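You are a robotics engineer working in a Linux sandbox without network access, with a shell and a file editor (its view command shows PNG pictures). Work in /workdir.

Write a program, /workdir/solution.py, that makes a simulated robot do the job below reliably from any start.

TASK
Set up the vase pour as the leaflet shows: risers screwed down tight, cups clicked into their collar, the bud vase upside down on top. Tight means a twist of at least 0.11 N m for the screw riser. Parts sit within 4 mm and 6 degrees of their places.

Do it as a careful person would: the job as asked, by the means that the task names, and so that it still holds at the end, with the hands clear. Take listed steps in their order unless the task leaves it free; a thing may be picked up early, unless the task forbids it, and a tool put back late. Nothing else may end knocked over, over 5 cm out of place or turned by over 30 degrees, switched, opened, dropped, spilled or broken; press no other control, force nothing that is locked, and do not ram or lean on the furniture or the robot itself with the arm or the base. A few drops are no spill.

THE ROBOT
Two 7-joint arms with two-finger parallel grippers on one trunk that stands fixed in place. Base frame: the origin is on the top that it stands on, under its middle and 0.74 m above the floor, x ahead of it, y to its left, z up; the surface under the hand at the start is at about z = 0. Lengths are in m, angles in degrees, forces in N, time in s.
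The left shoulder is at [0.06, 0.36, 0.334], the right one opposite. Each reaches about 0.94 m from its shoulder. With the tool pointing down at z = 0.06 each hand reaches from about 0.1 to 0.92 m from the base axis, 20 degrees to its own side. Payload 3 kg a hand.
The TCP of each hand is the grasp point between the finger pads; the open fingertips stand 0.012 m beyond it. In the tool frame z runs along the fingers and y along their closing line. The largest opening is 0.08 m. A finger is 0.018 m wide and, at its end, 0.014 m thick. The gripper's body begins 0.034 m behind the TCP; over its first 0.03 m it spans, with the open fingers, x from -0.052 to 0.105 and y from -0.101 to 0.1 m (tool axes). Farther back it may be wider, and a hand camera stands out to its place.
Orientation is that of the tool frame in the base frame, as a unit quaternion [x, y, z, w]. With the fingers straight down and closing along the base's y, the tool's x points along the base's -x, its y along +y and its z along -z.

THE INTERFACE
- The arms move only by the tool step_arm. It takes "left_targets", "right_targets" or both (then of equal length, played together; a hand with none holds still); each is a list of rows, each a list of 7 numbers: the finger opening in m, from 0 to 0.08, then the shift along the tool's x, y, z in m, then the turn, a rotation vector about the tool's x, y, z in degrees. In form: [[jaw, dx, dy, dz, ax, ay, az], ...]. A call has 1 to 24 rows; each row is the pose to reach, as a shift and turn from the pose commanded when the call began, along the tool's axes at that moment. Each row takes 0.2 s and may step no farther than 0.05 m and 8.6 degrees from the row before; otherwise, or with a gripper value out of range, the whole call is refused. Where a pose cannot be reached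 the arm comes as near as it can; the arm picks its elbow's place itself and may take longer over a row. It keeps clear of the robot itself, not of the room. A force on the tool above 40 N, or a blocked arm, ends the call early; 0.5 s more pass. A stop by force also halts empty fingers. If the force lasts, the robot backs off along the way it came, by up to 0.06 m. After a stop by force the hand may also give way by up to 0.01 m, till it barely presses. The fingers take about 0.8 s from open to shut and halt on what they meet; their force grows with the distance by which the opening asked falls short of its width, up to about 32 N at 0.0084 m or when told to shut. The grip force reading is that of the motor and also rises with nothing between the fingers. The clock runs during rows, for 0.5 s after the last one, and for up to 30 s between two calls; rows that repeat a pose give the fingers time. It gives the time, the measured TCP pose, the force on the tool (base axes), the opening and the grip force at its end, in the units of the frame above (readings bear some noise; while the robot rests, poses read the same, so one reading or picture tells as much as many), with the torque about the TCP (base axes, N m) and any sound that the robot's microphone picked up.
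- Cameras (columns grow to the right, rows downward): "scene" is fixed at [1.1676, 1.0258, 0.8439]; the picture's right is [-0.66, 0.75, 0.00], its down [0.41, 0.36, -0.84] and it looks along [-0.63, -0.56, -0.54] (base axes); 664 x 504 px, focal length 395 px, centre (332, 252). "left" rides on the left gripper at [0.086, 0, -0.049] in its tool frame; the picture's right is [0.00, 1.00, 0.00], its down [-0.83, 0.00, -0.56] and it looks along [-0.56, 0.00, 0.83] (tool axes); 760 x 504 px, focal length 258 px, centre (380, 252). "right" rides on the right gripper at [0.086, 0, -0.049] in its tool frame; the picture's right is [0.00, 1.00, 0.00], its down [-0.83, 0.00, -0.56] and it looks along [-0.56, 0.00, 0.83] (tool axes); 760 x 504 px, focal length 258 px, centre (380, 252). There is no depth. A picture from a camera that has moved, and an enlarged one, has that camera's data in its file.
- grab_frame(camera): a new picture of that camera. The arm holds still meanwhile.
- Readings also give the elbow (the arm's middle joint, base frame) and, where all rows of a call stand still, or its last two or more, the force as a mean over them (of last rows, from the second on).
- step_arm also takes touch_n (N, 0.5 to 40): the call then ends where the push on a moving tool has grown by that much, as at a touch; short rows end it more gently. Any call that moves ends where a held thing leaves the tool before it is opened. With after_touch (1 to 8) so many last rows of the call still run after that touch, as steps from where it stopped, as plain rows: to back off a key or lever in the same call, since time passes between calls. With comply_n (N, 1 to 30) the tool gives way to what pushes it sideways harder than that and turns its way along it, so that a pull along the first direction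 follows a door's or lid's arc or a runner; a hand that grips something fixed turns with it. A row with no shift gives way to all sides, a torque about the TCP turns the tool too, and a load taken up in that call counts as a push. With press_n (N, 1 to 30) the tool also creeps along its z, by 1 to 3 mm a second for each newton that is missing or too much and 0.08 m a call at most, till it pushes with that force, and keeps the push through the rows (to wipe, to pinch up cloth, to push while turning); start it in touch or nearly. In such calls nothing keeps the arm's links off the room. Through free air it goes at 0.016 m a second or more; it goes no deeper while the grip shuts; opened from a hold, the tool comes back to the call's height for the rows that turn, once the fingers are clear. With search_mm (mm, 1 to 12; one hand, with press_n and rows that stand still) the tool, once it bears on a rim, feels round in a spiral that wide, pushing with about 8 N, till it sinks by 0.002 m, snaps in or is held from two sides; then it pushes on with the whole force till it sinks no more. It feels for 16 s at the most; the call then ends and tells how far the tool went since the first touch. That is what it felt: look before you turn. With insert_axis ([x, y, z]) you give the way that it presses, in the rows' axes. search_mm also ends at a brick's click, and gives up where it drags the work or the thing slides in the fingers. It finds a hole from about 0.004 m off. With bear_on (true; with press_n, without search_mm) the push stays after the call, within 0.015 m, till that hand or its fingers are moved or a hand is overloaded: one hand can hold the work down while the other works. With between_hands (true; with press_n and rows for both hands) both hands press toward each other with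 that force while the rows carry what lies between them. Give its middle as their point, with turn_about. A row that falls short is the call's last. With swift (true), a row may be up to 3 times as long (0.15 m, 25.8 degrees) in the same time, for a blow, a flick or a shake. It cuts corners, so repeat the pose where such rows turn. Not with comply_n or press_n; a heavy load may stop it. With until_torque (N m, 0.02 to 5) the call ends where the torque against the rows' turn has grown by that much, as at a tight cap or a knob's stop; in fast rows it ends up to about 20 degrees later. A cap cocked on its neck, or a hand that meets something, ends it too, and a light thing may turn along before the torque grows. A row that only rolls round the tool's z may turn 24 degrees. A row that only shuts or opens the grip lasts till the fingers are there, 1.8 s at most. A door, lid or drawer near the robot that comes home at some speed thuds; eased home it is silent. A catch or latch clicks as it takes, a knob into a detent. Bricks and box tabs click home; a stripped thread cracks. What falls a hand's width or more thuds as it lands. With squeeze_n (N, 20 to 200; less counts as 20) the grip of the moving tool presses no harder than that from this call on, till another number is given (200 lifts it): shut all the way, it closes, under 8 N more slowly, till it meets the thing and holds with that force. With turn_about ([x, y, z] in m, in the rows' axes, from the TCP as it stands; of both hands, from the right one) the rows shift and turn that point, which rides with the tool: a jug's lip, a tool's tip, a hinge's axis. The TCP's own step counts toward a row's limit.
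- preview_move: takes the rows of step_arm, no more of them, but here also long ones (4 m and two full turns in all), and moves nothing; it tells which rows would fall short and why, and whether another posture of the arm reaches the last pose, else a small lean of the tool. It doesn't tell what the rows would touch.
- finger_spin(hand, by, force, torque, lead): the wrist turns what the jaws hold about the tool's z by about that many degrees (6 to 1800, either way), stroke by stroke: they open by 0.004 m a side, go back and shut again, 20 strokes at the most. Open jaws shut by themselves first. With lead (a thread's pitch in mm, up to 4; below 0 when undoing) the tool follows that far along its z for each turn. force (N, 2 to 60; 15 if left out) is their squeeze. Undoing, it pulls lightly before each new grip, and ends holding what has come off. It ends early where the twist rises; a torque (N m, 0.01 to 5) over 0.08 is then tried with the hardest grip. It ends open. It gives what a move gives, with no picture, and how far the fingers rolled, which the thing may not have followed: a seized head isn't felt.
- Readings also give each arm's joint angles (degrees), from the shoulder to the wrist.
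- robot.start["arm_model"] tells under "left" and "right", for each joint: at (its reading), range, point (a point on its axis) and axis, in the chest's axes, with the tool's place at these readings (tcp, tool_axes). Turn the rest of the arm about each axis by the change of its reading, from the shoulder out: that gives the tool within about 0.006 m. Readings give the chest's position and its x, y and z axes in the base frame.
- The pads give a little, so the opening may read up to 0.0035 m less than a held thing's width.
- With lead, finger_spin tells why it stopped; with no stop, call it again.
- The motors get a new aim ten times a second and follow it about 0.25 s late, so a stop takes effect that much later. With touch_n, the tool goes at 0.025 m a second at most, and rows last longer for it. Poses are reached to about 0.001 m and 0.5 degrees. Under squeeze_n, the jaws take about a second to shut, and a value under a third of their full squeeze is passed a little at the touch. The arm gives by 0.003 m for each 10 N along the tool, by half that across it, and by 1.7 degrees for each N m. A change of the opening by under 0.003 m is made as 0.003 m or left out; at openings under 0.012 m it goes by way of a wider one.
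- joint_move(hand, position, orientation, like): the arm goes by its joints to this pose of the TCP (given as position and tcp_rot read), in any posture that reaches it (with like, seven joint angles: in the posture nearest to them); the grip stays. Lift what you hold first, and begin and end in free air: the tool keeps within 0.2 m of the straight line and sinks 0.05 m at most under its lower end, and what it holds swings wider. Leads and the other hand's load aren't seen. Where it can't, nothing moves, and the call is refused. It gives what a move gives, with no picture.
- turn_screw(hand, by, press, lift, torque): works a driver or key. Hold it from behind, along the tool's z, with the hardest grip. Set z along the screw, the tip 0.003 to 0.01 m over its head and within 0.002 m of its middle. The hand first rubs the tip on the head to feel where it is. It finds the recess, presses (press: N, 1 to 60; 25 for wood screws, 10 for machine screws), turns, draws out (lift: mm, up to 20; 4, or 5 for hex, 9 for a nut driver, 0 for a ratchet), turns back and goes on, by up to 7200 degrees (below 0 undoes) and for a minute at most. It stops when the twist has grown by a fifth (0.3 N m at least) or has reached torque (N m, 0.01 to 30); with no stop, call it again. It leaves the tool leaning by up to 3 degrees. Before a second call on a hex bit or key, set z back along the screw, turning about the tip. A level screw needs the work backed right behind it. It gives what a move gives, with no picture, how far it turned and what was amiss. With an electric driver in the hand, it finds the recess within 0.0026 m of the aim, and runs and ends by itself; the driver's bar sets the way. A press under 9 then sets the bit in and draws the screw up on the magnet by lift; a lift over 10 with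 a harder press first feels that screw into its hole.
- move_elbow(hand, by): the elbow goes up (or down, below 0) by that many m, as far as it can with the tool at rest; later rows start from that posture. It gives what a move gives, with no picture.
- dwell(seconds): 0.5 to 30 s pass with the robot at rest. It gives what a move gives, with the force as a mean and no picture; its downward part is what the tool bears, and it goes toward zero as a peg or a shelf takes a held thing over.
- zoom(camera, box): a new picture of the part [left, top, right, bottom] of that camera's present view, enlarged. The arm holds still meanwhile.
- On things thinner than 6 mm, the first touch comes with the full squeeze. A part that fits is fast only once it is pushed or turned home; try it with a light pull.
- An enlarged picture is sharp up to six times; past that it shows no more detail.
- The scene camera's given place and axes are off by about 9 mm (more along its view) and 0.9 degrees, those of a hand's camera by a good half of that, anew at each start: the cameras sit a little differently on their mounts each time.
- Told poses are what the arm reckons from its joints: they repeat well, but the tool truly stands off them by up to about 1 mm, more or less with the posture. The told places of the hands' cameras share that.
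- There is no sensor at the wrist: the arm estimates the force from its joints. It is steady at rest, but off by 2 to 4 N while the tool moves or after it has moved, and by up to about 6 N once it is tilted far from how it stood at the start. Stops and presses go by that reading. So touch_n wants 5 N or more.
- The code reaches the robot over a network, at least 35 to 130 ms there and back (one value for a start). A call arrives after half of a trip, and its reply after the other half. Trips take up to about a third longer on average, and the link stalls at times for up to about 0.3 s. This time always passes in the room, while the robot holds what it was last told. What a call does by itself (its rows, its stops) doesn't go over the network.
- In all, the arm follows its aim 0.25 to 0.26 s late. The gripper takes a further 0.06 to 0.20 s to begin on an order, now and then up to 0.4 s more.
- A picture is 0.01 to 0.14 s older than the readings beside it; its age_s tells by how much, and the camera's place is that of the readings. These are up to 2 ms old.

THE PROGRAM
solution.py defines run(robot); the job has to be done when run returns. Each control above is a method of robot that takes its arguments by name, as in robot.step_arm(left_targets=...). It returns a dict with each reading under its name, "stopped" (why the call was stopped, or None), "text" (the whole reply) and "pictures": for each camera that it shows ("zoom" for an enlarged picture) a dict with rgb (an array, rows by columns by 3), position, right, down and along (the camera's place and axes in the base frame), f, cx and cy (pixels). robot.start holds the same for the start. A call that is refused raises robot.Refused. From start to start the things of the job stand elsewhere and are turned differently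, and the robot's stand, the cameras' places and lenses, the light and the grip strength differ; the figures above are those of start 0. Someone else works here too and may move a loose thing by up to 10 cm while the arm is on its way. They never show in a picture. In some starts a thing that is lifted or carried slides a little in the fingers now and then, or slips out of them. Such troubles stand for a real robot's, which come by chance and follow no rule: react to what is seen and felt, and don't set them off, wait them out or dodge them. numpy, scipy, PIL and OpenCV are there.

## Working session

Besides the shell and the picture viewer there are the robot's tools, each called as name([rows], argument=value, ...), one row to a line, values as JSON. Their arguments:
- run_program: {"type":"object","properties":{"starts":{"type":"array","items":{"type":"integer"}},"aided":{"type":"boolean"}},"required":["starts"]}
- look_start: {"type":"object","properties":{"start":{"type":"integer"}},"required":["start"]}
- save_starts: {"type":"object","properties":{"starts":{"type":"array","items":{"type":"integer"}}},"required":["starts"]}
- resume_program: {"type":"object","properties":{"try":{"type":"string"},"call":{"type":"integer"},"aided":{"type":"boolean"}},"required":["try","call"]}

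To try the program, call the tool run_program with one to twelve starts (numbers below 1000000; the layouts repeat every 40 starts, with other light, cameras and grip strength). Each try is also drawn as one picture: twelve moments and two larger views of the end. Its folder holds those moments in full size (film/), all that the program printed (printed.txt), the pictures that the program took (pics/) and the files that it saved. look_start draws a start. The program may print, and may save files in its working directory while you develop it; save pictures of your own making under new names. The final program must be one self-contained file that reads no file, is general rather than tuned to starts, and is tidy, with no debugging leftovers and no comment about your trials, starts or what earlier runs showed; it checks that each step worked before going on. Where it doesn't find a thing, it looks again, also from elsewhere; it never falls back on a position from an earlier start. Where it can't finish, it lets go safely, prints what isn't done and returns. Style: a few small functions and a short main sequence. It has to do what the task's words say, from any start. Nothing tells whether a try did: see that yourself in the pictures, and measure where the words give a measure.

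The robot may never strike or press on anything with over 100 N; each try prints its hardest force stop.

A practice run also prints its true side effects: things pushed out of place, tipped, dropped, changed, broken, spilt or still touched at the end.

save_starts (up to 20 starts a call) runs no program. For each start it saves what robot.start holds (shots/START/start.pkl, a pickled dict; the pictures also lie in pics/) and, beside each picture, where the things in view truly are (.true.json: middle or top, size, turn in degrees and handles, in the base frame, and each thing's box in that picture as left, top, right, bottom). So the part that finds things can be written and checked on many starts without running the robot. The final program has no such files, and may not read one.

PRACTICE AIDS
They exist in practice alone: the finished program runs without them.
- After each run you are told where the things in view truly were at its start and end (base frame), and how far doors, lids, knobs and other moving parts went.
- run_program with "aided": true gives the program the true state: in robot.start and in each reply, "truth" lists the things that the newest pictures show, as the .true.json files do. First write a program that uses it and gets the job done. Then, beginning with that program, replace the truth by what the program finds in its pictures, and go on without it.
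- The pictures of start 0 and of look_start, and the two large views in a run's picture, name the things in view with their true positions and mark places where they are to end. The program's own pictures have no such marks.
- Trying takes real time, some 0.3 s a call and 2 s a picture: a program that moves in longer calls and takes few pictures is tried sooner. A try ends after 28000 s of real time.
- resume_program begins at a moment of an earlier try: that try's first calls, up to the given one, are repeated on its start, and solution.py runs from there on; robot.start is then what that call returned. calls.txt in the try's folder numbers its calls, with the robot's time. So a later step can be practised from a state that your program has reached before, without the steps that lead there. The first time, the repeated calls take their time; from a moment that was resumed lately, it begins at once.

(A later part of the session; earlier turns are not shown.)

run_program(starts=[12,13,14,15,16,17,18,19], aided=true)

```text
start 12: the program crashed; ended at 2 s after 1 calls; force stops 0; side effects: none; picture: runs/013_start12/film.png
truly, at the start (base frame, m): drip pan middle [0.555, 0.02, 0.014], turned 87.0 degrees; white canvas middle [0.591, 0.313, 0.045], turned 93.0 degrees; pocket level middle [0.682, -0.185, 0.023], turned -145.0 degrees; wide cup middle [0.442, 0.268, 0.047], turned -171.0 degrees; bud vase middle [0.325, 0.299, 0.052], turned 157.0 degrees; screw riser middle [0.623, -0.333, 0.026], turned -62.0 degrees; screw riser middle [0.6, -0.251, 0.026], turned -74.0 degrees; screw riser middle [0.527, -0.212, 0.026], turned 128.0 degrees; screw riser middle [0.583, -0.174, 0.026], turned -39.0 degrees; cup collar middle [0.509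, -0.379, 0.022], turned 178.0 degrees; slim cup middle [0.463, -0.244, 0.067], turned 93.0 degrees; parts board middle [0.545, -0.28, 0.005], turned 93.0 degrees; parts board middle [0.541, 0.311, 0.025], turned 93.0 degrees; paint-stained t-shirt middle [0.29, -0.535, 0.054], its own corners (two of the hem, then the upper outer ends) [[0.269, -0.629, 0.002], [0.273, -0.592, 0.001], [0.368, -0.634, 0.021], [0.306, -0.63, 0.002]], the middle of its top edge [0.289, -0.486, 0.099], 12% lying open
truly, at the end (base frame, m): drip pan middle [0.555, 0.02, 0.014], turned 87.0 degrees; white canvas middle [0.591, 0.313, 0.045], turned 93.0 degrees; pocket level middle [0.682, -0.185, 0.023], turned -145.0 degrees; wide cup middle [0.442, 0.268, 0.047], turned -171.0 degrees; bud vase middle [0.325, 0.299, 0.052], turned 157.0 degrees; screw riser middle [0.623, -0.333, 0.026], turned -62.0 degrees; screw riser middle [0.6, -0.251, 0.026], turned -74.0 degrees; screw riser middle [0.527, -0.212, 0.026], turned 128.0 degrees; screw riser middle [0.583, -0.174, 0.026], turned -39.0 degrees; cup collar middle [0.509, -0.379, 0.022], turned 178.0 degrees; slim cup middle [0.463, -0.244, 0.067], turned 93.0 degrees; parts board middle [0.545, -0.28, 0.005], turned 93.0 degrees; parts board middle [0.541, 0.311, 0.025], turned 93.0 degrees; paint-stained t-shirt middle [0.29, -0.535, 0.054], its own corners (two of the hem, then the upper outer ends) [[0.269, -0.629, 0.002], [0.273, -0.592, 0.001], [0.368, -0.634, 0.021], [0.306, -0.63, 0.002]], the middle of its top edge [0.289, -0.486, 0.099], 12% lying open
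Traceback (most recent call last):
  File "solution.py", line 226, in run
    A[s].jm(eye_pose((x,y*g,z),yaw*g,pitch))
            ^^^^^^^^
NameError: name 'eye_pose' is not defined. Did you mean: 'cam_pose'?

start 13: the program crashed; ended at 3 s after 1 calls; force stops 0; side effects: none; picture: runs/013_start13/film.png
truly, at the start (base frame, m): drip pan middle [0.547, 0.037, 0.014], turned -168.0 degrees; white canvas middle [0.58, 0.3, 0.045], turned 90.0 degrees; pocket level middle [0.619, -0.2, 0.023], turned 57.0 degrees; wide cup middle [0.435, 0.257, 0.047], turned -75.0 degrees; screw riser middle [0.455, -0.168, 0.026], turned 150.0 degrees; screw riser middle [0.557, -0.34, 0.026], turned 8.0 degrees; screw riser middle [0.534, -0.205, 0.026], turned 35.0 degrees; screw riser middle [0.622, -0.333, 0.026], turned 47.0 degrees; cup collar middle [0.469, -0.345, 0.022], turned 23.0 degrees; slim cup middle [0.453, -0.262, 0.026], turned -96.0 degrees; parts board middle [0.494, -0.276, 0.005], turned 86.0 degrees; parts board middle [0.53, 0.3, 0.025], turned 90.0 degrees; paint-stained t-shirt middle [0.29, -0.535, 0.054], its own corners (two of the hem, then the upper outer ends) [[0.269, -0.629, 0.002], [0.273, -0.592, 0.001], [0.368, -0.633, 0.021], [0.306, -0.63, 0.002]], the middle of its top edge [0.289, -0.486, 0.099], 12% lying open; leaflet middle [0.183, -0.008, 0.133], turned 92.0 degrees
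truly, at the end (base frame, m): drip pan middle [0.547, 0.037, 0.014], turned -168.0 degrees; white canvas middle [0.58, 0.3, 0.045], turned 90.0 degrees; pocket level middle [0.619, -0.2, 0.023], turned 57.0 degrees; wide cup middle [0.435, 0.257, 0.047], turned -75.0 degrees; bud vase middle [0.308, 0.313, 0.052], turned -105.0 degrees; screw riser middle [0.455, -0.168, 0.026], turned 150.0 degrees; screw riser middle [0.557, -0.34, 0.026], turned 8.0 degrees; screw riser middle [0.534, -0.205, 0.026], turned 35.0 degrees; screw riser middle [0.622, -0.333, 0.026], turned 47.0 degrees; cup collar middle [0.469, -0.345, 0.022], turned 23.0 degrees; slim cup middle [0.453, -0.262, 0.026], turned -96.0 degrees; parts board middle [0.494, -0.276, 0.005], turned 86.0 degrees; paint-stained t-shirt middle [0.29, -0.535, 0.054], its own corners (two of the hem, then the upper outer ends) [[0.269, -0.629, 0.002], [0.273, -0.592, 0.001], [0.368, -0.633, 0.021], [0.306, -0.63, 0.002]], the middle of its top edge [0.289, -0.486, 0.099], 12% lying open; parts board middle [0.53, 0.3, 0.025], turned 90.0 degrees; leaflet middle [0.183, -0.008, 0.133], turned 92.0 degrees
Traceback (most recent call last):
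  File "solution.py", line 226, in run
    A[s].jm(eye_pose((x,y*g,z),yaw*g,pitch))
            ^^^^^^^^
NameError: name 'eye_pose' is not defined. Did you mean: 'cam_pose'?

start 14: the program crashed; ended at 3 s after 1 calls; force stops 0; side effects: none; picture: runs/013_start14/film.png
truly, at the start (base frame, m): drip pan middle [0.591, -0.036, 0.014], turned 0.0 degrees; white canvas middle [0.638, 0.252, 0.045], turned 91.0 degrees; pocket level middle [0.698, -0.222, 0.023], turned 157.0 degrees; wide cup middle [0.448, 0.195, 0.047], turned -146.0 degrees; bud vase middle [0.479, 0.356, 0.061], turned -46.0 degrees; screw riser middle [0.625, -0.367, 0.026], turned 176.0 degrees; screw riser middle [0.631, -0.298, 0.026], turned 120.0 degrees; screw riser middle [0.629, -0.437, 0.026], turned 125.0 degrees; screw riser middle [0.534, -0.312, 0.026], turned -111.0 degrees; cup collar middle [0.491, -0.413, 0.022], turned -17.0 degrees; slim cup middle [0.497, -0.221, 0.026], turned 165.0 degrees; parts board middle [0.58, -0.33, 0.005], turned 90.0 degrees; leaflet middle [0.26, -0.137, 0.133], turned 103.0 degrees; parts board middle [0.588, 0.251, 0.025], turned 91.0 degrees; paint-stained t-shirt middle [0.34, -0.585, 0.054], its own corners (two of the hem, then the upper outer ends) [[0.319, -0.679, 0.002], [0.323, -0.642, 0.001], [0.418, -0.683, 0.021], [0.356, -0.68, 0.002]], the middle of its top edge [0.339, -0.536, 0.099], 12% lying open
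truly, at the end (base frame, m): drip pan middle [0.591, -0.036, 0.014], turned 0.0 degrees; white canvas middle [0.638, 0.252, 0.045], turned 91.0 degrees; pocket level middle [0.698, -0.222, 0.023], turned 157.0 degrees; wide cup middle [0.448, 0.195, 0.047], turned -146.0 degrees; bud vase middle [0.479, 0.356, 0.061], turned -46.0 degrees; screw riser middle [0.625, -0.367, 0.026], turned 176.0 degrees; screw riser middle [0.631, -0.298, 0.026], turned 120.0 degrees; screw riser middle [0.629, -0.437, 0.026], turned 125.0 degrees; screw riser middle [0.534, -0.312, 0.026], turned -111.0 degrees; cup collar middle [0.491, -0.413, 0.022], turned -17.0 degrees; slim cup middle [0.497, -0.221, 0.026], turned 165.0 degrees; parts board middle [0.58, -0.33, 0.005], turned 90.0 degrees; leaflet middle [0.26, -0.137, 0.133], turned 103.0 degrees; paint-stained t-shirt middle [0.34, -0.585, 0.054], its own corners (two of the hem, then the upper outer ends) [[0.319, -0.679, 0.002], [0.323, -0.642, 0.001], [0.418, -0.683, 0.021], [0.356, -0.68, 0.002]], the middle of its top edge [0.339, -0.536, 0.099], 12% lying open; parts board middle [0.588, 0.251, 0.025], turned 91.0 degrees
Traceback (most recent call last):
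  File "solution.py", line 226, in run
    A[s].jm(eye_pose((x,y*g,z),yaw*g,pitch))
            ^^^^^^^^
NameError: name 'eye_pose' is not defined. Did you mean: 'cam_pose'?

start 15: the program crashed; ended at 2 s after 1 calls; force stops 0; side effects: none; picture: runs/013_start15/film.png
truly, at the start (base frame, m): drip pan middle [0.555, -0.044, 0.014], turned 91.0 degrees; white canvas middle [0.647, 0.242, 0.045], turned 89.0 degrees; pocket level middle [0.723, -0.236, 0.023], turned 169.0 degrees; wide cup middle [0.434, 0.152, 0.043], turned 85.0 degrees; bud vase middle [0.486, 0.384, 0.056], turned 118.0 degrees; screw riser middle [0.704, -0.423, 0.026], turned -162.0 degrees; screw riser middle [0.608, -0.226, 0.026], turned 8.0 degrees; screw riser middle [0.523, -0.438, 0.026], turned -133.0 degrees; screw riser middle [0.52, -0.242, 0.026], turned 30.0 degrees; cup collar middle [0.541, -0.364, 0.022], turned -76.0 degrees; slim cup middle [0.512, -0.296, 0.067], turned 95.0 degrees; parts board middle [0.597, 0.242, 0.025], turned 89.0 degrees; parts board middle [0.595, -0.329, 0.005], turned 95.0 degrees; paint-stained t-shirt middle [0.34, -0.585, 0.054], its own corners (two of the hem, then the upper outer ends) [[0.319, -0.679, 0.002], [0.323, -0.642, 0.001], [0.418, -0.684, 0.021], [0.356, -0.68, 0.002]], the middle of its top edge [0.339, -0.536, 0.099], 12% lying open
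truly, at the end (base frame, m): drip pan middle [0.555, -0.044, 0.014], turned 91.0 degrees; white canvas middle [0.647, 0.242, 0.045], turned 89.0 degrees; pocket level middle [0.723, -0.236, 0.023], turned 169.0 degrees; wide cup middle [0.434, 0.152, 0.043], turned 85.0 degrees; bud vase middle [0.486, 0.384, 0.056], turned 118.0 degrees; screw riser middle [0.704, -0.423, 0.026], turned -162.0 degrees; screw riser middle [0.608, -0.226, 0.026], turned 8.0 degrees; screw riser middle [0.523, -0.438, 0.026], turned -133.0 degrees; screw riser middle [0.52, -0.242, 0.026], turned 30.0 degrees; cup collar middle [0.541, -0.364, 0.022], turned -76.0 degrees; slim cup middle [0.512, -0.296, 0.067], turned 95.0 degrees; parts board middle [0.595, -0.329, 0.005], turned 95.0 degrees; paint-stained t-shirt middle [0.34, -0.585, 0.054], its own corners (two of the hem, then the upper outer ends) [[0.319, -0.679, 0.002], [0.323, -0.642, 0.001], [0.418, -0.684, 0.021], [0.356, -0.68, 0.002]], the middle of its top edge [0.339, -0.536, 0.099], 12% lying open; parts board middle [0.597, 0.242, 0.025], turned 89.0 degrees
Traceback (most recent call last):
  File "solution.py", line 226, in run
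    A[s].jm(eye_pose((x,y*g,z),yaw*g,pitch))
            ^^^^^^^^
NameError: name 'eye_pose' is not defined. Did you mean: 'cam_pose'?

start 16: the program crashed; ended at 2 s after 1 calls; force stops 0; side effects: none; picture: runs/013_start16/film.png
truly, at the start (base frame, m): drip pan middle [0.579, -0.055, 0.014], turned -9.0 degrees; white canvas middle [0.651, 0.228, 0.045], turned 94.0 degrees; pocket level middle [0.672, -0.277, 0.023], turned 15.0 degrees; wide cup middle [0.482, 0.195, 0.047], turned 166.0 degrees; bud vase middle [0.46, 0.404, 0.027], turned 179.0 degrees; screw riser middle [0.657, -0.336, 0.026], turned -88.0 degrees; screw riser middle [0.557, -0.319, 0.026], turned -114.0 degrees; screw riser middle [0.762, -0.374, 0.017], turned -179.0 degrees; screw riser middle [0.526, -0.226, 0.026], turned 60.0 degrees; cup collar middle [0.508, -0.448, 0.02], turned 16.0 degrees; slim cup middle [0.5, -0.29, 0.067], turned 90.0 degrees; parts board middle [0.58, -0.33, 0.005], turned 90.0 degrees; parts board middle [0.601, 0.225, 0.025], turned 94.0 degrees; paint-stained t-shirt middle [0.34, -0.585, 0.054], its own corners (two of the hem, then the upper outer ends) [[0.319, -0.679, 0.002], [0.323, -0.642, 0.001], [0.418, -0.683, 0.021], [0.356, -0.68, 0.002]], the middle of its top edge [0.339, -0.536, 0.099], 12% lying open; leaflet middle [0.249, 0.043, 0.133], turned 91.0 degrees
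truly, at the end (base frame, m): drip pan middle [0.579, -0.055, 0.014], turned -9.0 degrees; white canvas middle [0.651, 0.228, 0.045], turned 94.0 degrees; pocket level middle [0.672, -0.277, 0.023], turned 15.0 degrees; wide cup middle [0.482, 0.195, 0.047], turned 166.0 degrees; bud vase middle [0.46, 0.404, 0.027], turned 179.0 degrees; screw riser middle [0.657, -0.336, 0.026], turned -88.0 degrees; screw riser middle [0.557, -0.319, 0.026], turned -114.0 degrees; screw riser middle [0.762, -0.374, 0.017], turned -179.0 degrees; screw riser middle [0.526, -0.226, 0.026], turned 60.0 degrees; cup collar middle [0.508, -0.448, 0.02], turned 16.0 degrees; slim cup middle [0.5, -0.29, 0.067], turned 90.0 degrees; parts board middle [0.58, -0.33, 0.005], turned 90.0 degrees; paint-stained t-shirt middle [0.34, -0.585, 0.054], its own corners (two of the hem, then the upper outer ends) [[0.319, -0.679, 0.002], [0.323, -0.642, 0.001], [0.418, -0.683, 0.021], [0.356, -0.68, 0.002]], the middle of its top edge [0.339, -0.536, 0.099], 12% lying open
Traceback (most recent call last):
  File "solution.py", line 226, in run
    A[s].jm(eye_pose((x,y*g,z),yaw*g,pitch))
            ^^^^^^^^
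NameError: name 'eye_pose' is not defined. Did you mean: 'cam_pose'?

start 17: the program crashed; ended at 3 s after 1 calls; force stops 0; side effects: none; picture: runs/013_start17/film.png
truly, at the start (base frame, m): drip pan middle [0.508, 0.023, 0.014], turned 94.0 degrees; white canvas middle [0.586, 0.304, 0.045], turned 89.0 degrees; pocket level middle [0.632, -0.185, 0.023], turned -161.0 degrees; wide cup middle [0.44, 0.251, 0.047], turned 89.0 degrees; bud vase middle [0.322, 0.279, 0.052], turned 119.0 degrees; screw riser middle [0.504, -0.31, 0.026], turned 2.0 degrees; screw riser middle [0.649, -0.274, 0.026], turned 99.0 degrees; screw riser middle [0.517, -0.184, 0.026], turned 113.0 degrees; screw riser middle [0.521, -0.246, 0.026], turned 69.0 degrees; cup collar middle [0.524, -0.394, 0.022], turned -122.0 degrees; slim cup middle [0.587, -0.265, 0.026], turned 143.0 degrees; parts board middle [0.54, -0.279, 0.005], turned 103.0 degrees; parts board middle [0.536, 0.305, 0.025], turned 89.0 degrees; paint-stained t-shirt middle [0.29, -0.535, 0.054], its own corners (two of the hem, then the upper outer ends) [[0.269, -0.629, 0.002], [0.273, -0.592, 0.001], [0.368, -0.633, 0.021], [0.306, -0.63, 0.002]], the middle of its top edge [0.289, -0.486, 0.099], 12% lying open; leaflet middle [0.229, -0.027, 0.133], turned 93.0 degrees
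truly, at the end (base frame, m): drip pan middle [0.508, 0.023, 0.014], turned 94.0 degrees; white canvas middle [0.586, 0.304, 0.045], turned 89.0 degrees; pocket level middle [0.632, -0.185, 0.023], turned -161.0 degrees; wide cup middle [0.44, 0.251, 0.047], turned 89.0 degrees; bud vase middle [0.322, 0.279, 0.052], turned 119.0 degrees; screw riser middle [0.504, -0.31, 0.026], turned 2.0 degrees; screw riser middle [0.649, -0.274, 0.026], turned 99.0 degrees; screw riser middle [0.517, -0.184, 0.026], turned 113.0 degrees; screw riser middle [0.521, -0.246, 0.026], turned 69.0 degrees; cup collar middle [0.524, -0.394, 0.022], turned -122.0 degrees; slim cup middle [0.587, -0.265, 0.026], turned 143.0 degrees; parts board middle [0.54, -0.279, 0.005], turned 103.0 degrees; paint-stained t-shirt middle [0.29, -0.535, 0.054], its own corners (two of the hem, then the upper outer ends) [[0.269, -0.629, 0.002], [0.273, -0.592, 0.001], [0.368, -0.633, 0.021], [0.306, -0.63, 0.002]], the middle of its top edge [0.289, -0.486, 0.099], 12% lying open; parts board middle [0.536, 0.305, 0.025], turned 89.0 degrees; leaflet middle [0.229, -0.027, 0.133], turned 93.0 degrees
Traceback (most recent call last):
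  File "solution.py", line 226, in run
    A[s].jm(eye_pose((x,y*g,z),yaw*g,pitch))
            ^^^^^^^^
NameError: name 'eye_pose' is not defined. Did you mean: 'cam_pose'?

start 18: the program crashed; ended at 2 s after 1 calls; force stops 0; side effects: none; picture: runs/013_start18/film.png
truly, at the start (base frame, m): drip pan middle [0.556, 0.063, 0.014], turned -80.0 degrees; white canvas middle [0.641, 0.345, 0.045], turned 87.0 degrees; pocket level middle [0.69, -0.282, 0.023], turned -21.0 degrees; wide cup middle [0.493, 0.298, 0.047], turned 87.0 degrees; bud vase middle [0.453, 0.392, 0.061], turned 113.0 degrees; screw riser middle [0.548, -0.338, 0.026], turned -104.0 degrees; screw riser middle [0.532, -0.133, 0.026], turned -30.0 degrees; screw riser middle [0.554, -0.279, 0.026], turned -78.0 degrees; screw riser middle [0.646, -0.353, 0.023], turned 175.0 degrees; cup collar middle [0.663, -0.19, 0.022], turned -94.0 degrees; slim cup middle [0.522, -0.215, 0.026], turned -100.0 degrees; parts board middle [0.591, 0.348, 0.025], turned 87.0 degrees; parts board middle [0.555, -0.231, 0.005], turned 91.0 degrees; paint-stained t-shirt middle [0.34, -0.485, 0.054], its own corners (two of the hem, then the upper outer ends) [[0.319, -0.579, 0.002], [0.323, -0.542, 0.001], [0.418, -0.584, 0.021], [0.356, -0.58, 0.002]], the middle of its top edge [0.339, -0.436, 0.099], 12% lying open
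truly, at the end (base frame, m): drip pan middle [0.556, 0.063, 0.014], turned -80.0 degrees; white canvas middle [0.641, 0.345, 0.045], turned 87.0 degrees; pocket level middle [0.69, -0.282, 0.023], turned -21.0 degrees; wide cup middle [0.493, 0.298, 0.047], turned 87.0 degrees; bud vase middle [0.453, 0.392, 0.061], turned 113.0 degrees; screw riser middle [0.548, -0.338, 0.026], turned -104.0 degrees; screw riser middle [0.532, -0.133, 0.026], turned -30.0 degrees; screw riser middle [0.554, -0.279, 0.026], turned -78.0 degrees; screw riser middle [0.646, -0.353, 0.023], turned 175.0 degrees; cup collar middle [0.663, -0.19, 0.022], turned -94.0 degrees; slim cup middle [0.522, -0.215, 0.026], turned -100.0 degrees; parts board middle [0.555, -0.231, 0.005], turned 91.0 degrees; paint-stained t-shirt middle [0.34, -0.485, 0.054], its own corners (two of the hem, then the upper outer ends) [[0.319, -0.579, 0.002], [0.323, -0.542, 0.001], [0.418, -0.584, 0.021], [0.356, -0.58, 0.002]], the middle of its top edge [0.339, -0.436, 0.099], 12% lying open; parts board middle [0.591, 0.348, 0.025], turned 87.0 degrees
Traceback (most recent call last):
  File "solution.py", line 226, in run
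    A[s].jm(eye_pose((x,y*g,z),yaw*g,pitch))
            ^^^^^^^^
NameError: name 'eye_pose' is not defined. Did you mean: 'cam_pose'?

start 19: the program crashed; ended at 2 s after 1 calls; force stops 0; side effects: none; picture: runs/013_start19/film.png
truly, at the start (base frame, m): drip pan middle [0.496, -0.016, 0.014], turned 93.0 degrees; white canvas middle [0.53, 0.25, 0.045], turned 90.0 degrees; pocket level middle [0.626, -0.257, 0.023], turned 174.0 degrees; wide cup middle [0.341, 0.188, 0.047], turned -161.0 degrees; bud vase middle [0.256, 0.325, 0.052], turned 59.0 degrees; screw riser middle [0.581, -0.354, 0.026], turned -132.0 degrees; screw riser middle [0.416, -0.351, 0.026], turned -169.0 degrees; screw riser middle [0.345, -0.166, 0.017], turned 138.0 degrees; screw riser middle [0.521, -0.296, 0.026], turned -53.0 degrees; cup collar middle [0.437, -0.439, 0.022], turned -28.0 degrees; slim cup middle [0.614, -0.419, 0.026], turned -111.0 degrees; parts board middle [0.49, -0.331, 0.005], turned 90.0 degrees; parts board middle [0.48, 0.25, 0.025], turned 90.0 degrees; paint-stained t-shirt middle [0.24, -0.585, 0.054], its own corners (two of the hem, then the upper outer ends) [[0.219, -0.679, 0.002], [0.223, -0.642, 0.001], [0.318, -0.683, 0.021], [0.256, -0.68, 0.002]], the middle of its top edge [0.239, -0.536, 0.099], 12% lying open
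truly, at the end (base frame, m): drip pan middle [0.496, -0.016, 0.014], turned 93.0 degrees; white canvas middle [0.53, 0.25, 0.045], turned 90.0 degrees; pocket level middle [0.626, -0.257, 0.023], turned 174.0 degrees; wide cup middle [0.341, 0.188, 0.047], turned -161.0 degrees; bud vase middle [0.256, 0.325, 0.052], turned 59.0 degrees; screw riser middle [0.581, -0.354, 0.026], turned -132.0 degrees; screw riser middle [0.416, -0.351, 0.026], turned -169.0 degrees; screw riser middle [0.345, -0.166, 0.017], turned 138.0 degrees; screw riser middle [0.521, -0.296, 0.026], turned -53.0 degrees; cup collar middle [0.437, -0.439, 0.022], turned -28.0 degrees; slim cup middle [0.614, -0.419, 0.026], turned -111.0 degrees; parts board middle [0.49, -0.331, 0.005], turned 90.0 degrees; paint-stained t-shirt middle [0.24, -0.585, 0.054], its own corners (two of the hem, then the upper outer ends) [[0.219, -0.679, 0.002], [0.223, -0.642, 0.001], [0.318, -0.683, 0.021], [0.256, -0.68, 0.002]], the middle of its top edge [0.239, -0.536, 0.099], 12% lying open; parts board middle [0.48, 0.25, 0.025], turned 90.0 degrees
Traceback (most recent call last):
  File "solution.py", line 226, in run
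    A[s].jm(eye_pose((x,y*g,z),yaw*g,pitch))
            ^^^^^^^^
NameError: name 'eye_pose' is not defined. Did you mean: 'cam_pose'?
```

```bash
cd /workdir; ls; wc -l src/*; cat src/a_geom.py src/b_kin.py
```

```text
cal9.pkl
dev.py
fixes.pkl
found0.pkl
found1.pkl
found10.pkl
found11.pkl
found2.pkl
found3.pkl
found4.pkl
found5.pkl
found6.pkl
found7.pkl
found8.pkl
found9.pkl
lib0.py
m.png
mont.py
o.txt
pads.pkl
pics
runs
shots
solution.py
src
start0
t.py
t2.py
tv.py
   92 src/a_geom.py
   72 src/b_kin.py
   97 src/c_shape.py
  151 src/d_cam.py
  126 src/e_see.py
   48 src/x_base.py
   16 src/x_cal.py
   23 src/x_e1.py
   15 src/x_e2.py
  640 total
"""Builds the pouring rig of the leaflet: risers, canvas, level, wide cup, collar, slim cup, vase."""
from dataclasses import dataclass, replace
from functools import cached_property
from itertools import product

import cv2
import numpy as np
from scipy.optimize import least_squares
from scipy.spatial.transform import Rotation

X, Y, Z = np.eye(3)
OPEN = 0.08
ANY_MOTION = np.eye(6)
FLAT_MOTION = ANY_MOTION[[0, 1, 5]]


class Trouble(Exception):
    """A step did not work out."""


# ---------------------------------------------------------------- geometry

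def unit(v):
    v = np.asarray(v, float)
    return v / (np.linalg.norm(v, axis=-1, keepdims=True) + 1e-12)


def turn(axis, degrees):
    return Rotation.from_rotvec(unit(axis) * np.radians(degrees)).as_matrix()


def heading(degrees):
    return turn(Z, degrees) @ X


def bearing(v):
    return np.degrees(np.arctan2(v[1], v[0]))


def angle(a, b):
    return np.degrees(np.arccos(np.clip(unit(a) @ unit(b), -1, 1)))


def wrap(degrees, period=360):
    return (degrees + period / 2) % period - period / 2


def axes(z, x=None):
    """A rotation whose z axis is z and whose x axis is as near to x as can be."""
    z = unit(z)
    x = np.eye(3)[np.argmin(np.abs(z))] if x is None else x
    x = unit(x - z * (x @ z))
    return np.column_stack([x, np.cross(z, x), z])


def pose(p=(0, 0, 0), rot=np.eye(3)):
    T = np.eye(4)
    T[:3, :3], T[:3, 3] = rot, p
    return T


def shifted(T, by):
    return pose(T[:3, 3] + by, T[:3, :3])


def apply(T, points):
    return np.asarray(points) @ T[:3, :3].T + T[:3, 3]


def inverse(T):
    return pose(-T[:3, :3].T @ T[:3, 3], T[:3, :3].T)


def nudge(v):
    """The small motion given by three shifts and a rotation vector."""
    return pose(v[:3], Rotation.from_rotvec(v[3:6]).as_matrix())


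def downward(yaw, pitch=0):
    """Fingers down; at yaw 0 the camera looks ahead, and pitch swings it back."""
    return turn(Z, yaw) @ turn(Y, pitch) @ np.diag([-1.0, 1.0, -1.0])


def line(A, B, step, degrees):
    """Evenly spaced poses from A (left out) to B."""
    shift = B[:3, 3] - A[:3, 3]
    spin = Rotation.from_matrix(A[:3, :3].T @ B[:3, :3]).as_rotvec()
    n = max(1, int(np.ceil(max(np.linalg.norm(shift) / step, np.degrees(np.linalg.norm(spin)) / degrees))))
    return [pose(A[:3, 3] + shift * t, A[:3, :3] @ Rotation.from_rotvec(spin * t).as_matrix())
            for t in np.arange(1, n + 1) / n]


# ---------------------------------------------------------------- arm kinematics

class Chain:
    """One arm's kinematics, for a batch of postures at a time."""

    def __init__(self, start, side):
        model = start["arm_model"][side]
        chest = pose(start["chest position"], np.transpose(start["chest axes"]))
        self.zero, self.limits = np.radians(model["at"]), np.radians(model["range"])
        self.points, self.axes = apply(chest, model["point"]), unit(model["axis"]) @ chest[:3, :3].T
        tool = Rotation.from_matrix(np.transpose(model["tool_axes"])).as_matrix()
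        self.tool = chest @ pose(model["tcp"], tool)
        self.cross = np.array([np.cross(np.eye(3), a) for a in self.axes])

    def forward(self, q):
        """Tool poses, and a point and the direction of every joint's axis."""
        rot, shift = np.broadcast_to(np.eye(3), (len(q), 3, 3)), np.zeros((len(q), 3))
        points, directions = [], []
        for point, axis, K, a in zip(self.points, self.axes, self.cross, (q - self.zero).T[:, :, None, None]):
            points.append(rot @ point + shift)
            directions.append(rot @ axis)
            rot = rot @ (np.eye(3) + np.sin(a) * K + (1 - np.cos(a)) * (K @ K))
            shift = points[-1] - rot @ point
        T = np.tile(np.eye(4), (len(q), 1, 1))
        T[:, :3, :3], T[:, :3, 3] = rot, shift
        return T @ self.tool, np.stack(points, 1), np.stack(directions, 1)

    def solve(self, q, goal, rounds, free=np.ones(7)):
        """Least joint motion toward goal, as the arm itself does it. Gives postures and which arrived."""
        for _ in range(rounds):
            T, points, directions = self.forward(q)
            spin = Rotation.from_matrix(goal[..., :3, :3] @ T[:, :3, :3].transpose(0, 2, 1)).as_rotvec()
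            error = np.hstack([goal[..., :3, 3] - T[:, :3, 3], spin])
            if np.abs(error).max() < 2e-4:
                break
            J = np.concatenate([np.cross(directions, T[:, None, :3, 3] - points), directions], 2) * free[:, None]
            step = (J @ np.linalg.solve(J.transpose(0, 2, 1) @ J + 1e-4 * np.eye(6), error[..., None]))[..., 0]
            q = q + step / np.maximum(1, np.abs(step).max(1, keepdims=True) / 0.4)
        return q, np.abs(error).max(1) < 1e-3

    def room(self, q):
        """Degrees left to the nearest joint limit or to a stretched elbow."""
        margin = np.minimum(q - self.limits[:, 0], self.limits[:, 1] - q).min(-1)
        return np.minimum(np.degrees(margin), np.degrees(q[..., 3]) - 35)

    def postures(self, goal):
        """Elbow-up postures that reach goal, the most comfortable first."""
        swivel = np.radians([0, 20, -20, 40, -40, 65, -65])
        q = np.tile(np.radians([0, 15, 0, 110, 0, 60, 0]), (len(swivel), 1))
        wrist = goal[:3, 3] - 0.23 * goal[:3, 2] - self.points[0]
        q[:, 0], q[:, 2] = np.arctan2(wrist[1], wrist[0]) * self.axes[0, 2] - swivel, swivel
        have = self.forward(q[:1])[0][0]
        twist = Rotation.from_matrix(have[:3, :3].T @ goal[:3, :3]).as_quat()
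        q[:, 6] += 2 * np.arctan2(twist[2], twist[3]) * np.sign(self.axes[6] @ self.tool[:3, 2])
        q, arrived = self.solve(q, goal, 25, np.array([1.0, 1, 0, 1, 1, 1, 1]))
        middle = self.limits.mean(1)
        q = middle + wrap(q - middle, 2 * np.pi)
        score = np.minimum(self.room(q), 30) - 0.15 * np.degrees(np.abs(swivel)) - 0.05 * np.degrees(np.abs(q[:, 4]))
        return [q[i] for i in np.argsort(-score) if arrived[i] and self.room(q[i]) > 8]

    def follow(self, q, poses):
        """The postures that the arm passes through along poses, or None if it cannot follow them."""
        path = []
        for T in poses:
            ahead, arrived = self.solve(q[None], T, 6)
            if not arrived[0] or self.room(ahead[0]) < 5 or np.abs(ahead[0] - q).max() > 0.5:
                return None
            q = ahead[0]
            path.append(q)
```

```bash
cd /workdir; cat src/c_shape.py src/d_cam.py
```

```text
# ---------------------------------------------------------------- shapes

CORNERS = np.array([[x, y, z] for x in (-1, 1) for y in (-1, 1) for z in (-1, 1)], float)


def lathed(*profile):
    """The sections of a round thing, from (height, radius) pairs in mm."""
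    return np.array([[z, 0, 0, r, 0] for z, r in profile]) / 1000


def slab(length, width, height, radius=0, top=None, lean=0):
    """The sections of a boxy thing, in mm; top is its length and width up there, lean the top's shift along y."""
    return np.array([[z, x / 2 - radius, y / 2 - radius, radius, shift]
                     for z, (x, y), shift in ((0, (length, width), 0), (height, top or (length, width), lean))]) / 1000


class Kind:
    """A shape as a stack of tapering pieces along z, with its origin at half height."""

    def __init__(self, name, paint, sections):
        self.name, self.paint, self.height, self.round = name, paint, sections[-1, 0], not sections[0, 1]
        sections = sections - [self.height / 2, 0, 0, 0, 0]
        self.pieces = [(low, high) for low, high in zip(sections, sections[1:]) if high[0] > low[0]]
        around = np.array([heading(a) for a in np.arange(11.25, 360, 22.5)])
        square = np.clip(around * 1.7, -1, 1)
        self.skin = np.vstack([square * [x, y, 0] + r * around + [0, shift, z] for low, high in self.pieces
                               for z, x, y, r, shift in np.linspace(low, high, 2 + int((high[0] - low[0]) / 0.02))])
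        self.reach = np.linalg.norm(self.skin, axis=1).max()

    def distance(self, p):
        """Signed distance of points, given in the thing's own frame, from its surface."""
        best = np.inf
        for low, high in self.pieces:
            share = np.clip((p[..., 2] - low[0]) / (high[0] - low[0]), 0, 1)
            x, y, r, shift = (low[k] + share * (high[k] - low[k]) if high[k] != low[k] else low[k] for k in (1, 2, 3, 4))
            side = corner_distance(np.abs(p[..., 0]) - x, np.abs(p[..., 1] - shift) - y) - r
            best = np.minimum(best, corner_distance(side, np.maximum(low[0] - p[..., 2], p[..., 2] - high[0])))
        return best


def corner_distance(a, b):
    return np.sqrt(np.maximum(a, 0) ** 2 + np.maximum(b, 0) ** 2) + np.minimum(np.maximum(a, b), 0)


@dataclass(eq=False)
class Thing:
    kind: Kind
    T: np.ndarray

    @property
    def middle(self):
        return self.T[:3, 3]

    @property
    def axis(self):
        return self.T[:3, 2]

    @property
    def skin(self):
        return apply(self.T, self.kind.skin)

    def distance(self, points):
        return self.kind.distance(apply(inverse(self.T), points))


def cuboid(middle, size, frame=np.eye(4)):
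    """A plain obstacle, given in m."""
    return Thing(Kind("obstacle", None, slab(*np.multiply(size, 1000))), frame @ pose(middle))


def post(foot, radius, height, frame=np.eye(4)):
    kind = Kind("obstacle", None, lathed((0, radius * 1000), (height * 1000, radius * 1000)))
    return Thing(kind, frame @ pose(foot + Z * height / 2))


RISER = Kind("riser", "red", lathed((0, 17.9), (35, 17.9), (35, 5.8), (45, 4.5)))
SLIM = Kind("slim cup", "red", lathed((0, 15), (115, 18.6)))
WIDE = Kind("wide cup", "red", lathed((0, 35.2), (75, 22.3)))
COLLAR = Kind("collar", "green", lathed((0, 27.5), (14, 27.5), (14, 20.3), (25, 20.3)))
VASE = Kind("vase", "blue", lathed((0, 25.2), (70, 24.2), (104, 28.6)))
LEVEL = Kind("level", "level", slab(97, 15.6, 27))
CANVAS = Kind("canvas", "grey", slab(202.5, 152, 17))
PAN = Kind("pan", "grey", slab(234, 179, 20, 17, top=(273, 218)))
BOARD = Kind("board", "board", slab(290, 220, 9))
LEAFLET = Kind("leaflet", "grey", slab(423, 193, 265, top=(423, 10), lean=-52))
STUDS = np.array([[x, y, 0] for x in (-0.0635, 0.0635) for y in (-0.038, 0.038)])
STUD_TIP, THREAD_START, NUT_TOP, THREAD_PITCH = 0.028, 0.020, 0.012, 0.00125


def finger_boxes(jaw):
    """Middles and half sizes of the boxes that hold the fingers, in the tool frame."""
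    links = [(0.007, 0.003, 0.007, 0.009), (0.012, -0.012, 0.007, 0.007), (0.017, -0.022, 0.008, 0.006),
             (0.019, -0.034, 0.009, 0.008)]
    return [(np.array([0, side * (jaw / 2 + y), z]), np.array([0.0095, dy, dz]))
            for side in (-1, 1) for y, z, dy, dz in links]
# ---------------------------------------------------------------- cameras

MOUNT = pose([0.086, 0, -0.049], axes([-0.5625, 0, 0.8269], Y))
DESK_COLOUR = np.array([132, 110, 87])


def paint_masks(rgb):
    """Which pixels of a white-balanced picture show which paint; gleams and stains within a patch belong to it."""
    image = np.log(cv2.GaussianBlur(rgb.astype(np.float32), (0, 0), 0.7) + 6)
    warm, yellow, light = image[..., 0] - image[..., 1], image[..., 1] - image[..., 2], image[..., 1] - np.log(116)
    green = (warm < -0.06) & (yellow > 0.12)
    wood = (np.abs(warm - 0.22) < 0.14) & (yellow > 0.12) & (light > -0.8)
    masks = {"red": warm > 0.45, "green": green, "blue": (warm < -0.07) & (yellow < 0.03),
             "level": green | ((light < -0.55) & (warm + yellow < 0.3)), "grey": warm + yellow < 0.22,
             "wood": wood, "board": wood & (cv2.blur(yellow + 0.25 * light, (3, 3)) > 0.33),
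             "yellow": (np.abs(warm) < 0.15) & (yellow > 0.6) & (light > 0), "teal": warm < -0.08}
    for paint, mask in masks.items():
        _, labels, stats, _ = cv2.connectedComponentsWithStats((~mask).astype(np.uint8), connectivity=4)
        holes = stats[:, cv2.CC_STAT_AREA] < {"grey": 8000, "wood": 300}.get(paint, 1200)
        masks[paint] = (mask | holes[labels]).astype(np.uint8)
    return masks


@dataclass
class View:
    """A picture with its camera: told is the reported pose, fix corrects the mount and gain the colours."""
    rgb: np.ndarray
    told: np.ndarray
    f: float
    middle: np.ndarray
    jaw: float
    fix: np.ndarray
    gain: np.ndarray

    @classmethod
    def of(cls, picture, jaw, fix, gain):
        rot = Rotation.from_matrix(np.transpose([picture[k] for k in ("right", "down", "along")])).as_matrix()
        middle = np.array([picture["cx"], picture["cy"]]) - 0.5
        return cls(np.asarray(picture["rgb"], np.uint8), pose(picture["position"], rot), picture["f"], middle, jaw, fix, gain)

    @cached_property
    def T(self):
        return self.told @ self.fix

    @property
    def eye(self):
        return self.T[:3, 3]

    @cached_property
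    def masks(self):
        return paint_masks(self.rgb * self.gain)

    @cached_property
    def clear(self):
        """Mask of the pixels that the camera's own hand does not hide."""
        mask = np.ones(self.rgb.shape[:2], np.uint8)
        tool = self.told @ inverse(MOUNT)
        for middle, half in [*finger_boxes(self.jaw), ([0, 0, -0.055], [0.024, 0.1, 0.018])]:
            corners = apply(tool, middle + CORNERS * (np.array(half) + 0.0012))
            cv2.fillConvexPoly(mask, cv2.convexHull(self.project(corners).astype(np.int32)), 0)
        return mask

    def project(self, points):
        local = apply(inverse(self.T), points)
        return np.clip(self.middle + self.f * local[..., :2] / np.maximum(local[..., 2:], 1e-3), -5000, 5000)

    def rays(self, pixels):
        flat = (np.asarray(pixels, float) - self.middle) / self.f
        return unit(np.concatenate([flat, np.ones_like(flat[..., :1])], -1) @ self.T[:3, :3].T)

    def sample(self, image, points):
        """What an image of this view holds at a grid or a list of points in the room; 0 outside the picture."""
        pixels = self.project(points).astype(np.float32)
        values = cv2.remap(image, pixels.reshape(-1, *pixels.shape[-2:]), None, cv2.INTER_LINEAR)
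        return values.reshape(pixels.shape[:-1] + image.shape[2:])


def eye_pose(eye, yaw, pitch):
    """The tool pose that puts the hand's camera at eye."""
    rot = downward(yaw, pitch)
    return pose(eye - rot @ MOUNT[:3, 3], rot)


def floor_grid(x_range, y_range, z, pitch):
    x, y = np.meshgrid(np.arange(*x_range, pitch), np.arange(*y_range, pitch), indexing="ij")
    return np.stack([x, y, np.full_like(x, z)], -1)


def track_marks(views, reach):
    """Follows paint marks near the middle of the table through the views: pixels, NaN where unseen."""
    pitch, half = 0.0008, 11
    grid = floor_grid((0.25, 0.8), (-0.45, 0.45), 0.006, pitch)
    maps, valid = [], []
    for view in views:
        lab = view.sample(cv2.cvtColor(view.rgb.astype(np.float32) / 255, cv2.COLOR_RGB2LAB), grid)
        maps.append(lab * np.float32([0.3, 1, 1]))
        valid.append(cv2.erode(view.sample(view.clear, grid), np.ones((2 * half + 1,) * 2)))
    edge = half + reach + 1
    tracks = []
    for first in range(0, len(views), 2):
        inner = np.pad(valid[first][edge:-edge, edge:-edge], edge)
        marks = cv2.goodFeaturesToTrack(maps[first][..., 1] - 0.5 * maps[first][..., 2], 100, 0.003, 9, mask=inner, blockSize=9)
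        for col, row in marks[:, 0].astype(int):
            patch = maps[first][row - half:row + half + 1, col - half:col + half + 1]
            track = np.full((len(views), 2), np.nan)
            for k, view in enumerate(views):
                match = cv2.matchTemplate(maps[k][row - edge:row + edge + 1, col - edge:col + edge + 1], patch, cv2.TM_CCOEFF_NORMED)
                i, j = np.array(np.unravel_index(match[1:-1, 1:-1].argmax(), (2 * reach + 1,) * 2)) + 1
                if match[i, j] > 0.85 and valid[k][row + i - reach - 1, col + j - reach - 1]:
                    di, dj = vertex(*match[i - 1:i + 2, j]), vertex(*match[i, j - 1:j + 2])
                    track[k] = view.project(grid[row, col] + pitch * np.array([i + di - reach - 1, j + dj - reach - 1, 0]))
            if np.isfinite(track[:, 0]).sum() >= 4:
                tracks.append(track)
    return np.array(tracks)


def vertex(before, peak, after):
    """Where the parabola through three even samples has its top."""
    return np.clip(0.5 * (after - before) / np.maximum(2 * peak - before - after, 1e-9), -1, 1)


def ray_misses(views, tracks):
    """By how far each ray misses the point where the rays of its track meet best."""
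    seen = np.isfinite(tracks[..., 0])
    rays = np.stack([view.rays(np.nan_to_num(tracks[:, k])) for k, view in enumerate(views)], 1)
    eyes = np.array([view.eye for view in views])
    across = (np.eye(3) - rays[..., None] * rays[..., None, :]) * seen[..., None, None]
    points = np.linalg.solve(across.sum(1), np.einsum("tvij,vj->ti", across, eyes)[..., None])[..., 0]
    return np.einsum("tvij,tvj->tvi", across, points[:, None] - eyes), points


def calibrate(views):
    """The correction of a hand camera's mount under which its views agree, and the gain that evens out its colours."""
    v = np.zeros(6)
    for reach in (22, 6):
        tracks = track_marks([replace(view, fix=nudge(v)) for view in views], reach)
        if len(tracks) < 12:
            raise Trouble("too few marks on the table to calibrate a hand camera")

        def misses(v):
            return ray_misses([replace(view, fix=nudge(v)) for view in views], tracks)[0]

        for limit in (0.002, 0.0008, 0.0006):
            v = least_squares(lambda v: np.r_[misses(v).ravel(), v * 0.005], v, loss="cauchy", f_scale=limit / 2).x
            worst = np.linalg.norm(misses(v), axis=2).max(1)
            tracks = tracks[worst <= max(2 * limit, np.median(worst))]
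    grid = floor_grid((0.35, 0.7), (-0.5, 0.5), 0, 0.01)
    desk = np.vstack([view.sample(view.rgb, grid)[view.sample(view.clear, grid) > 0] for view in views])
    return nudge(v), DESK_COLOUR / np.median(desk, 0)
```

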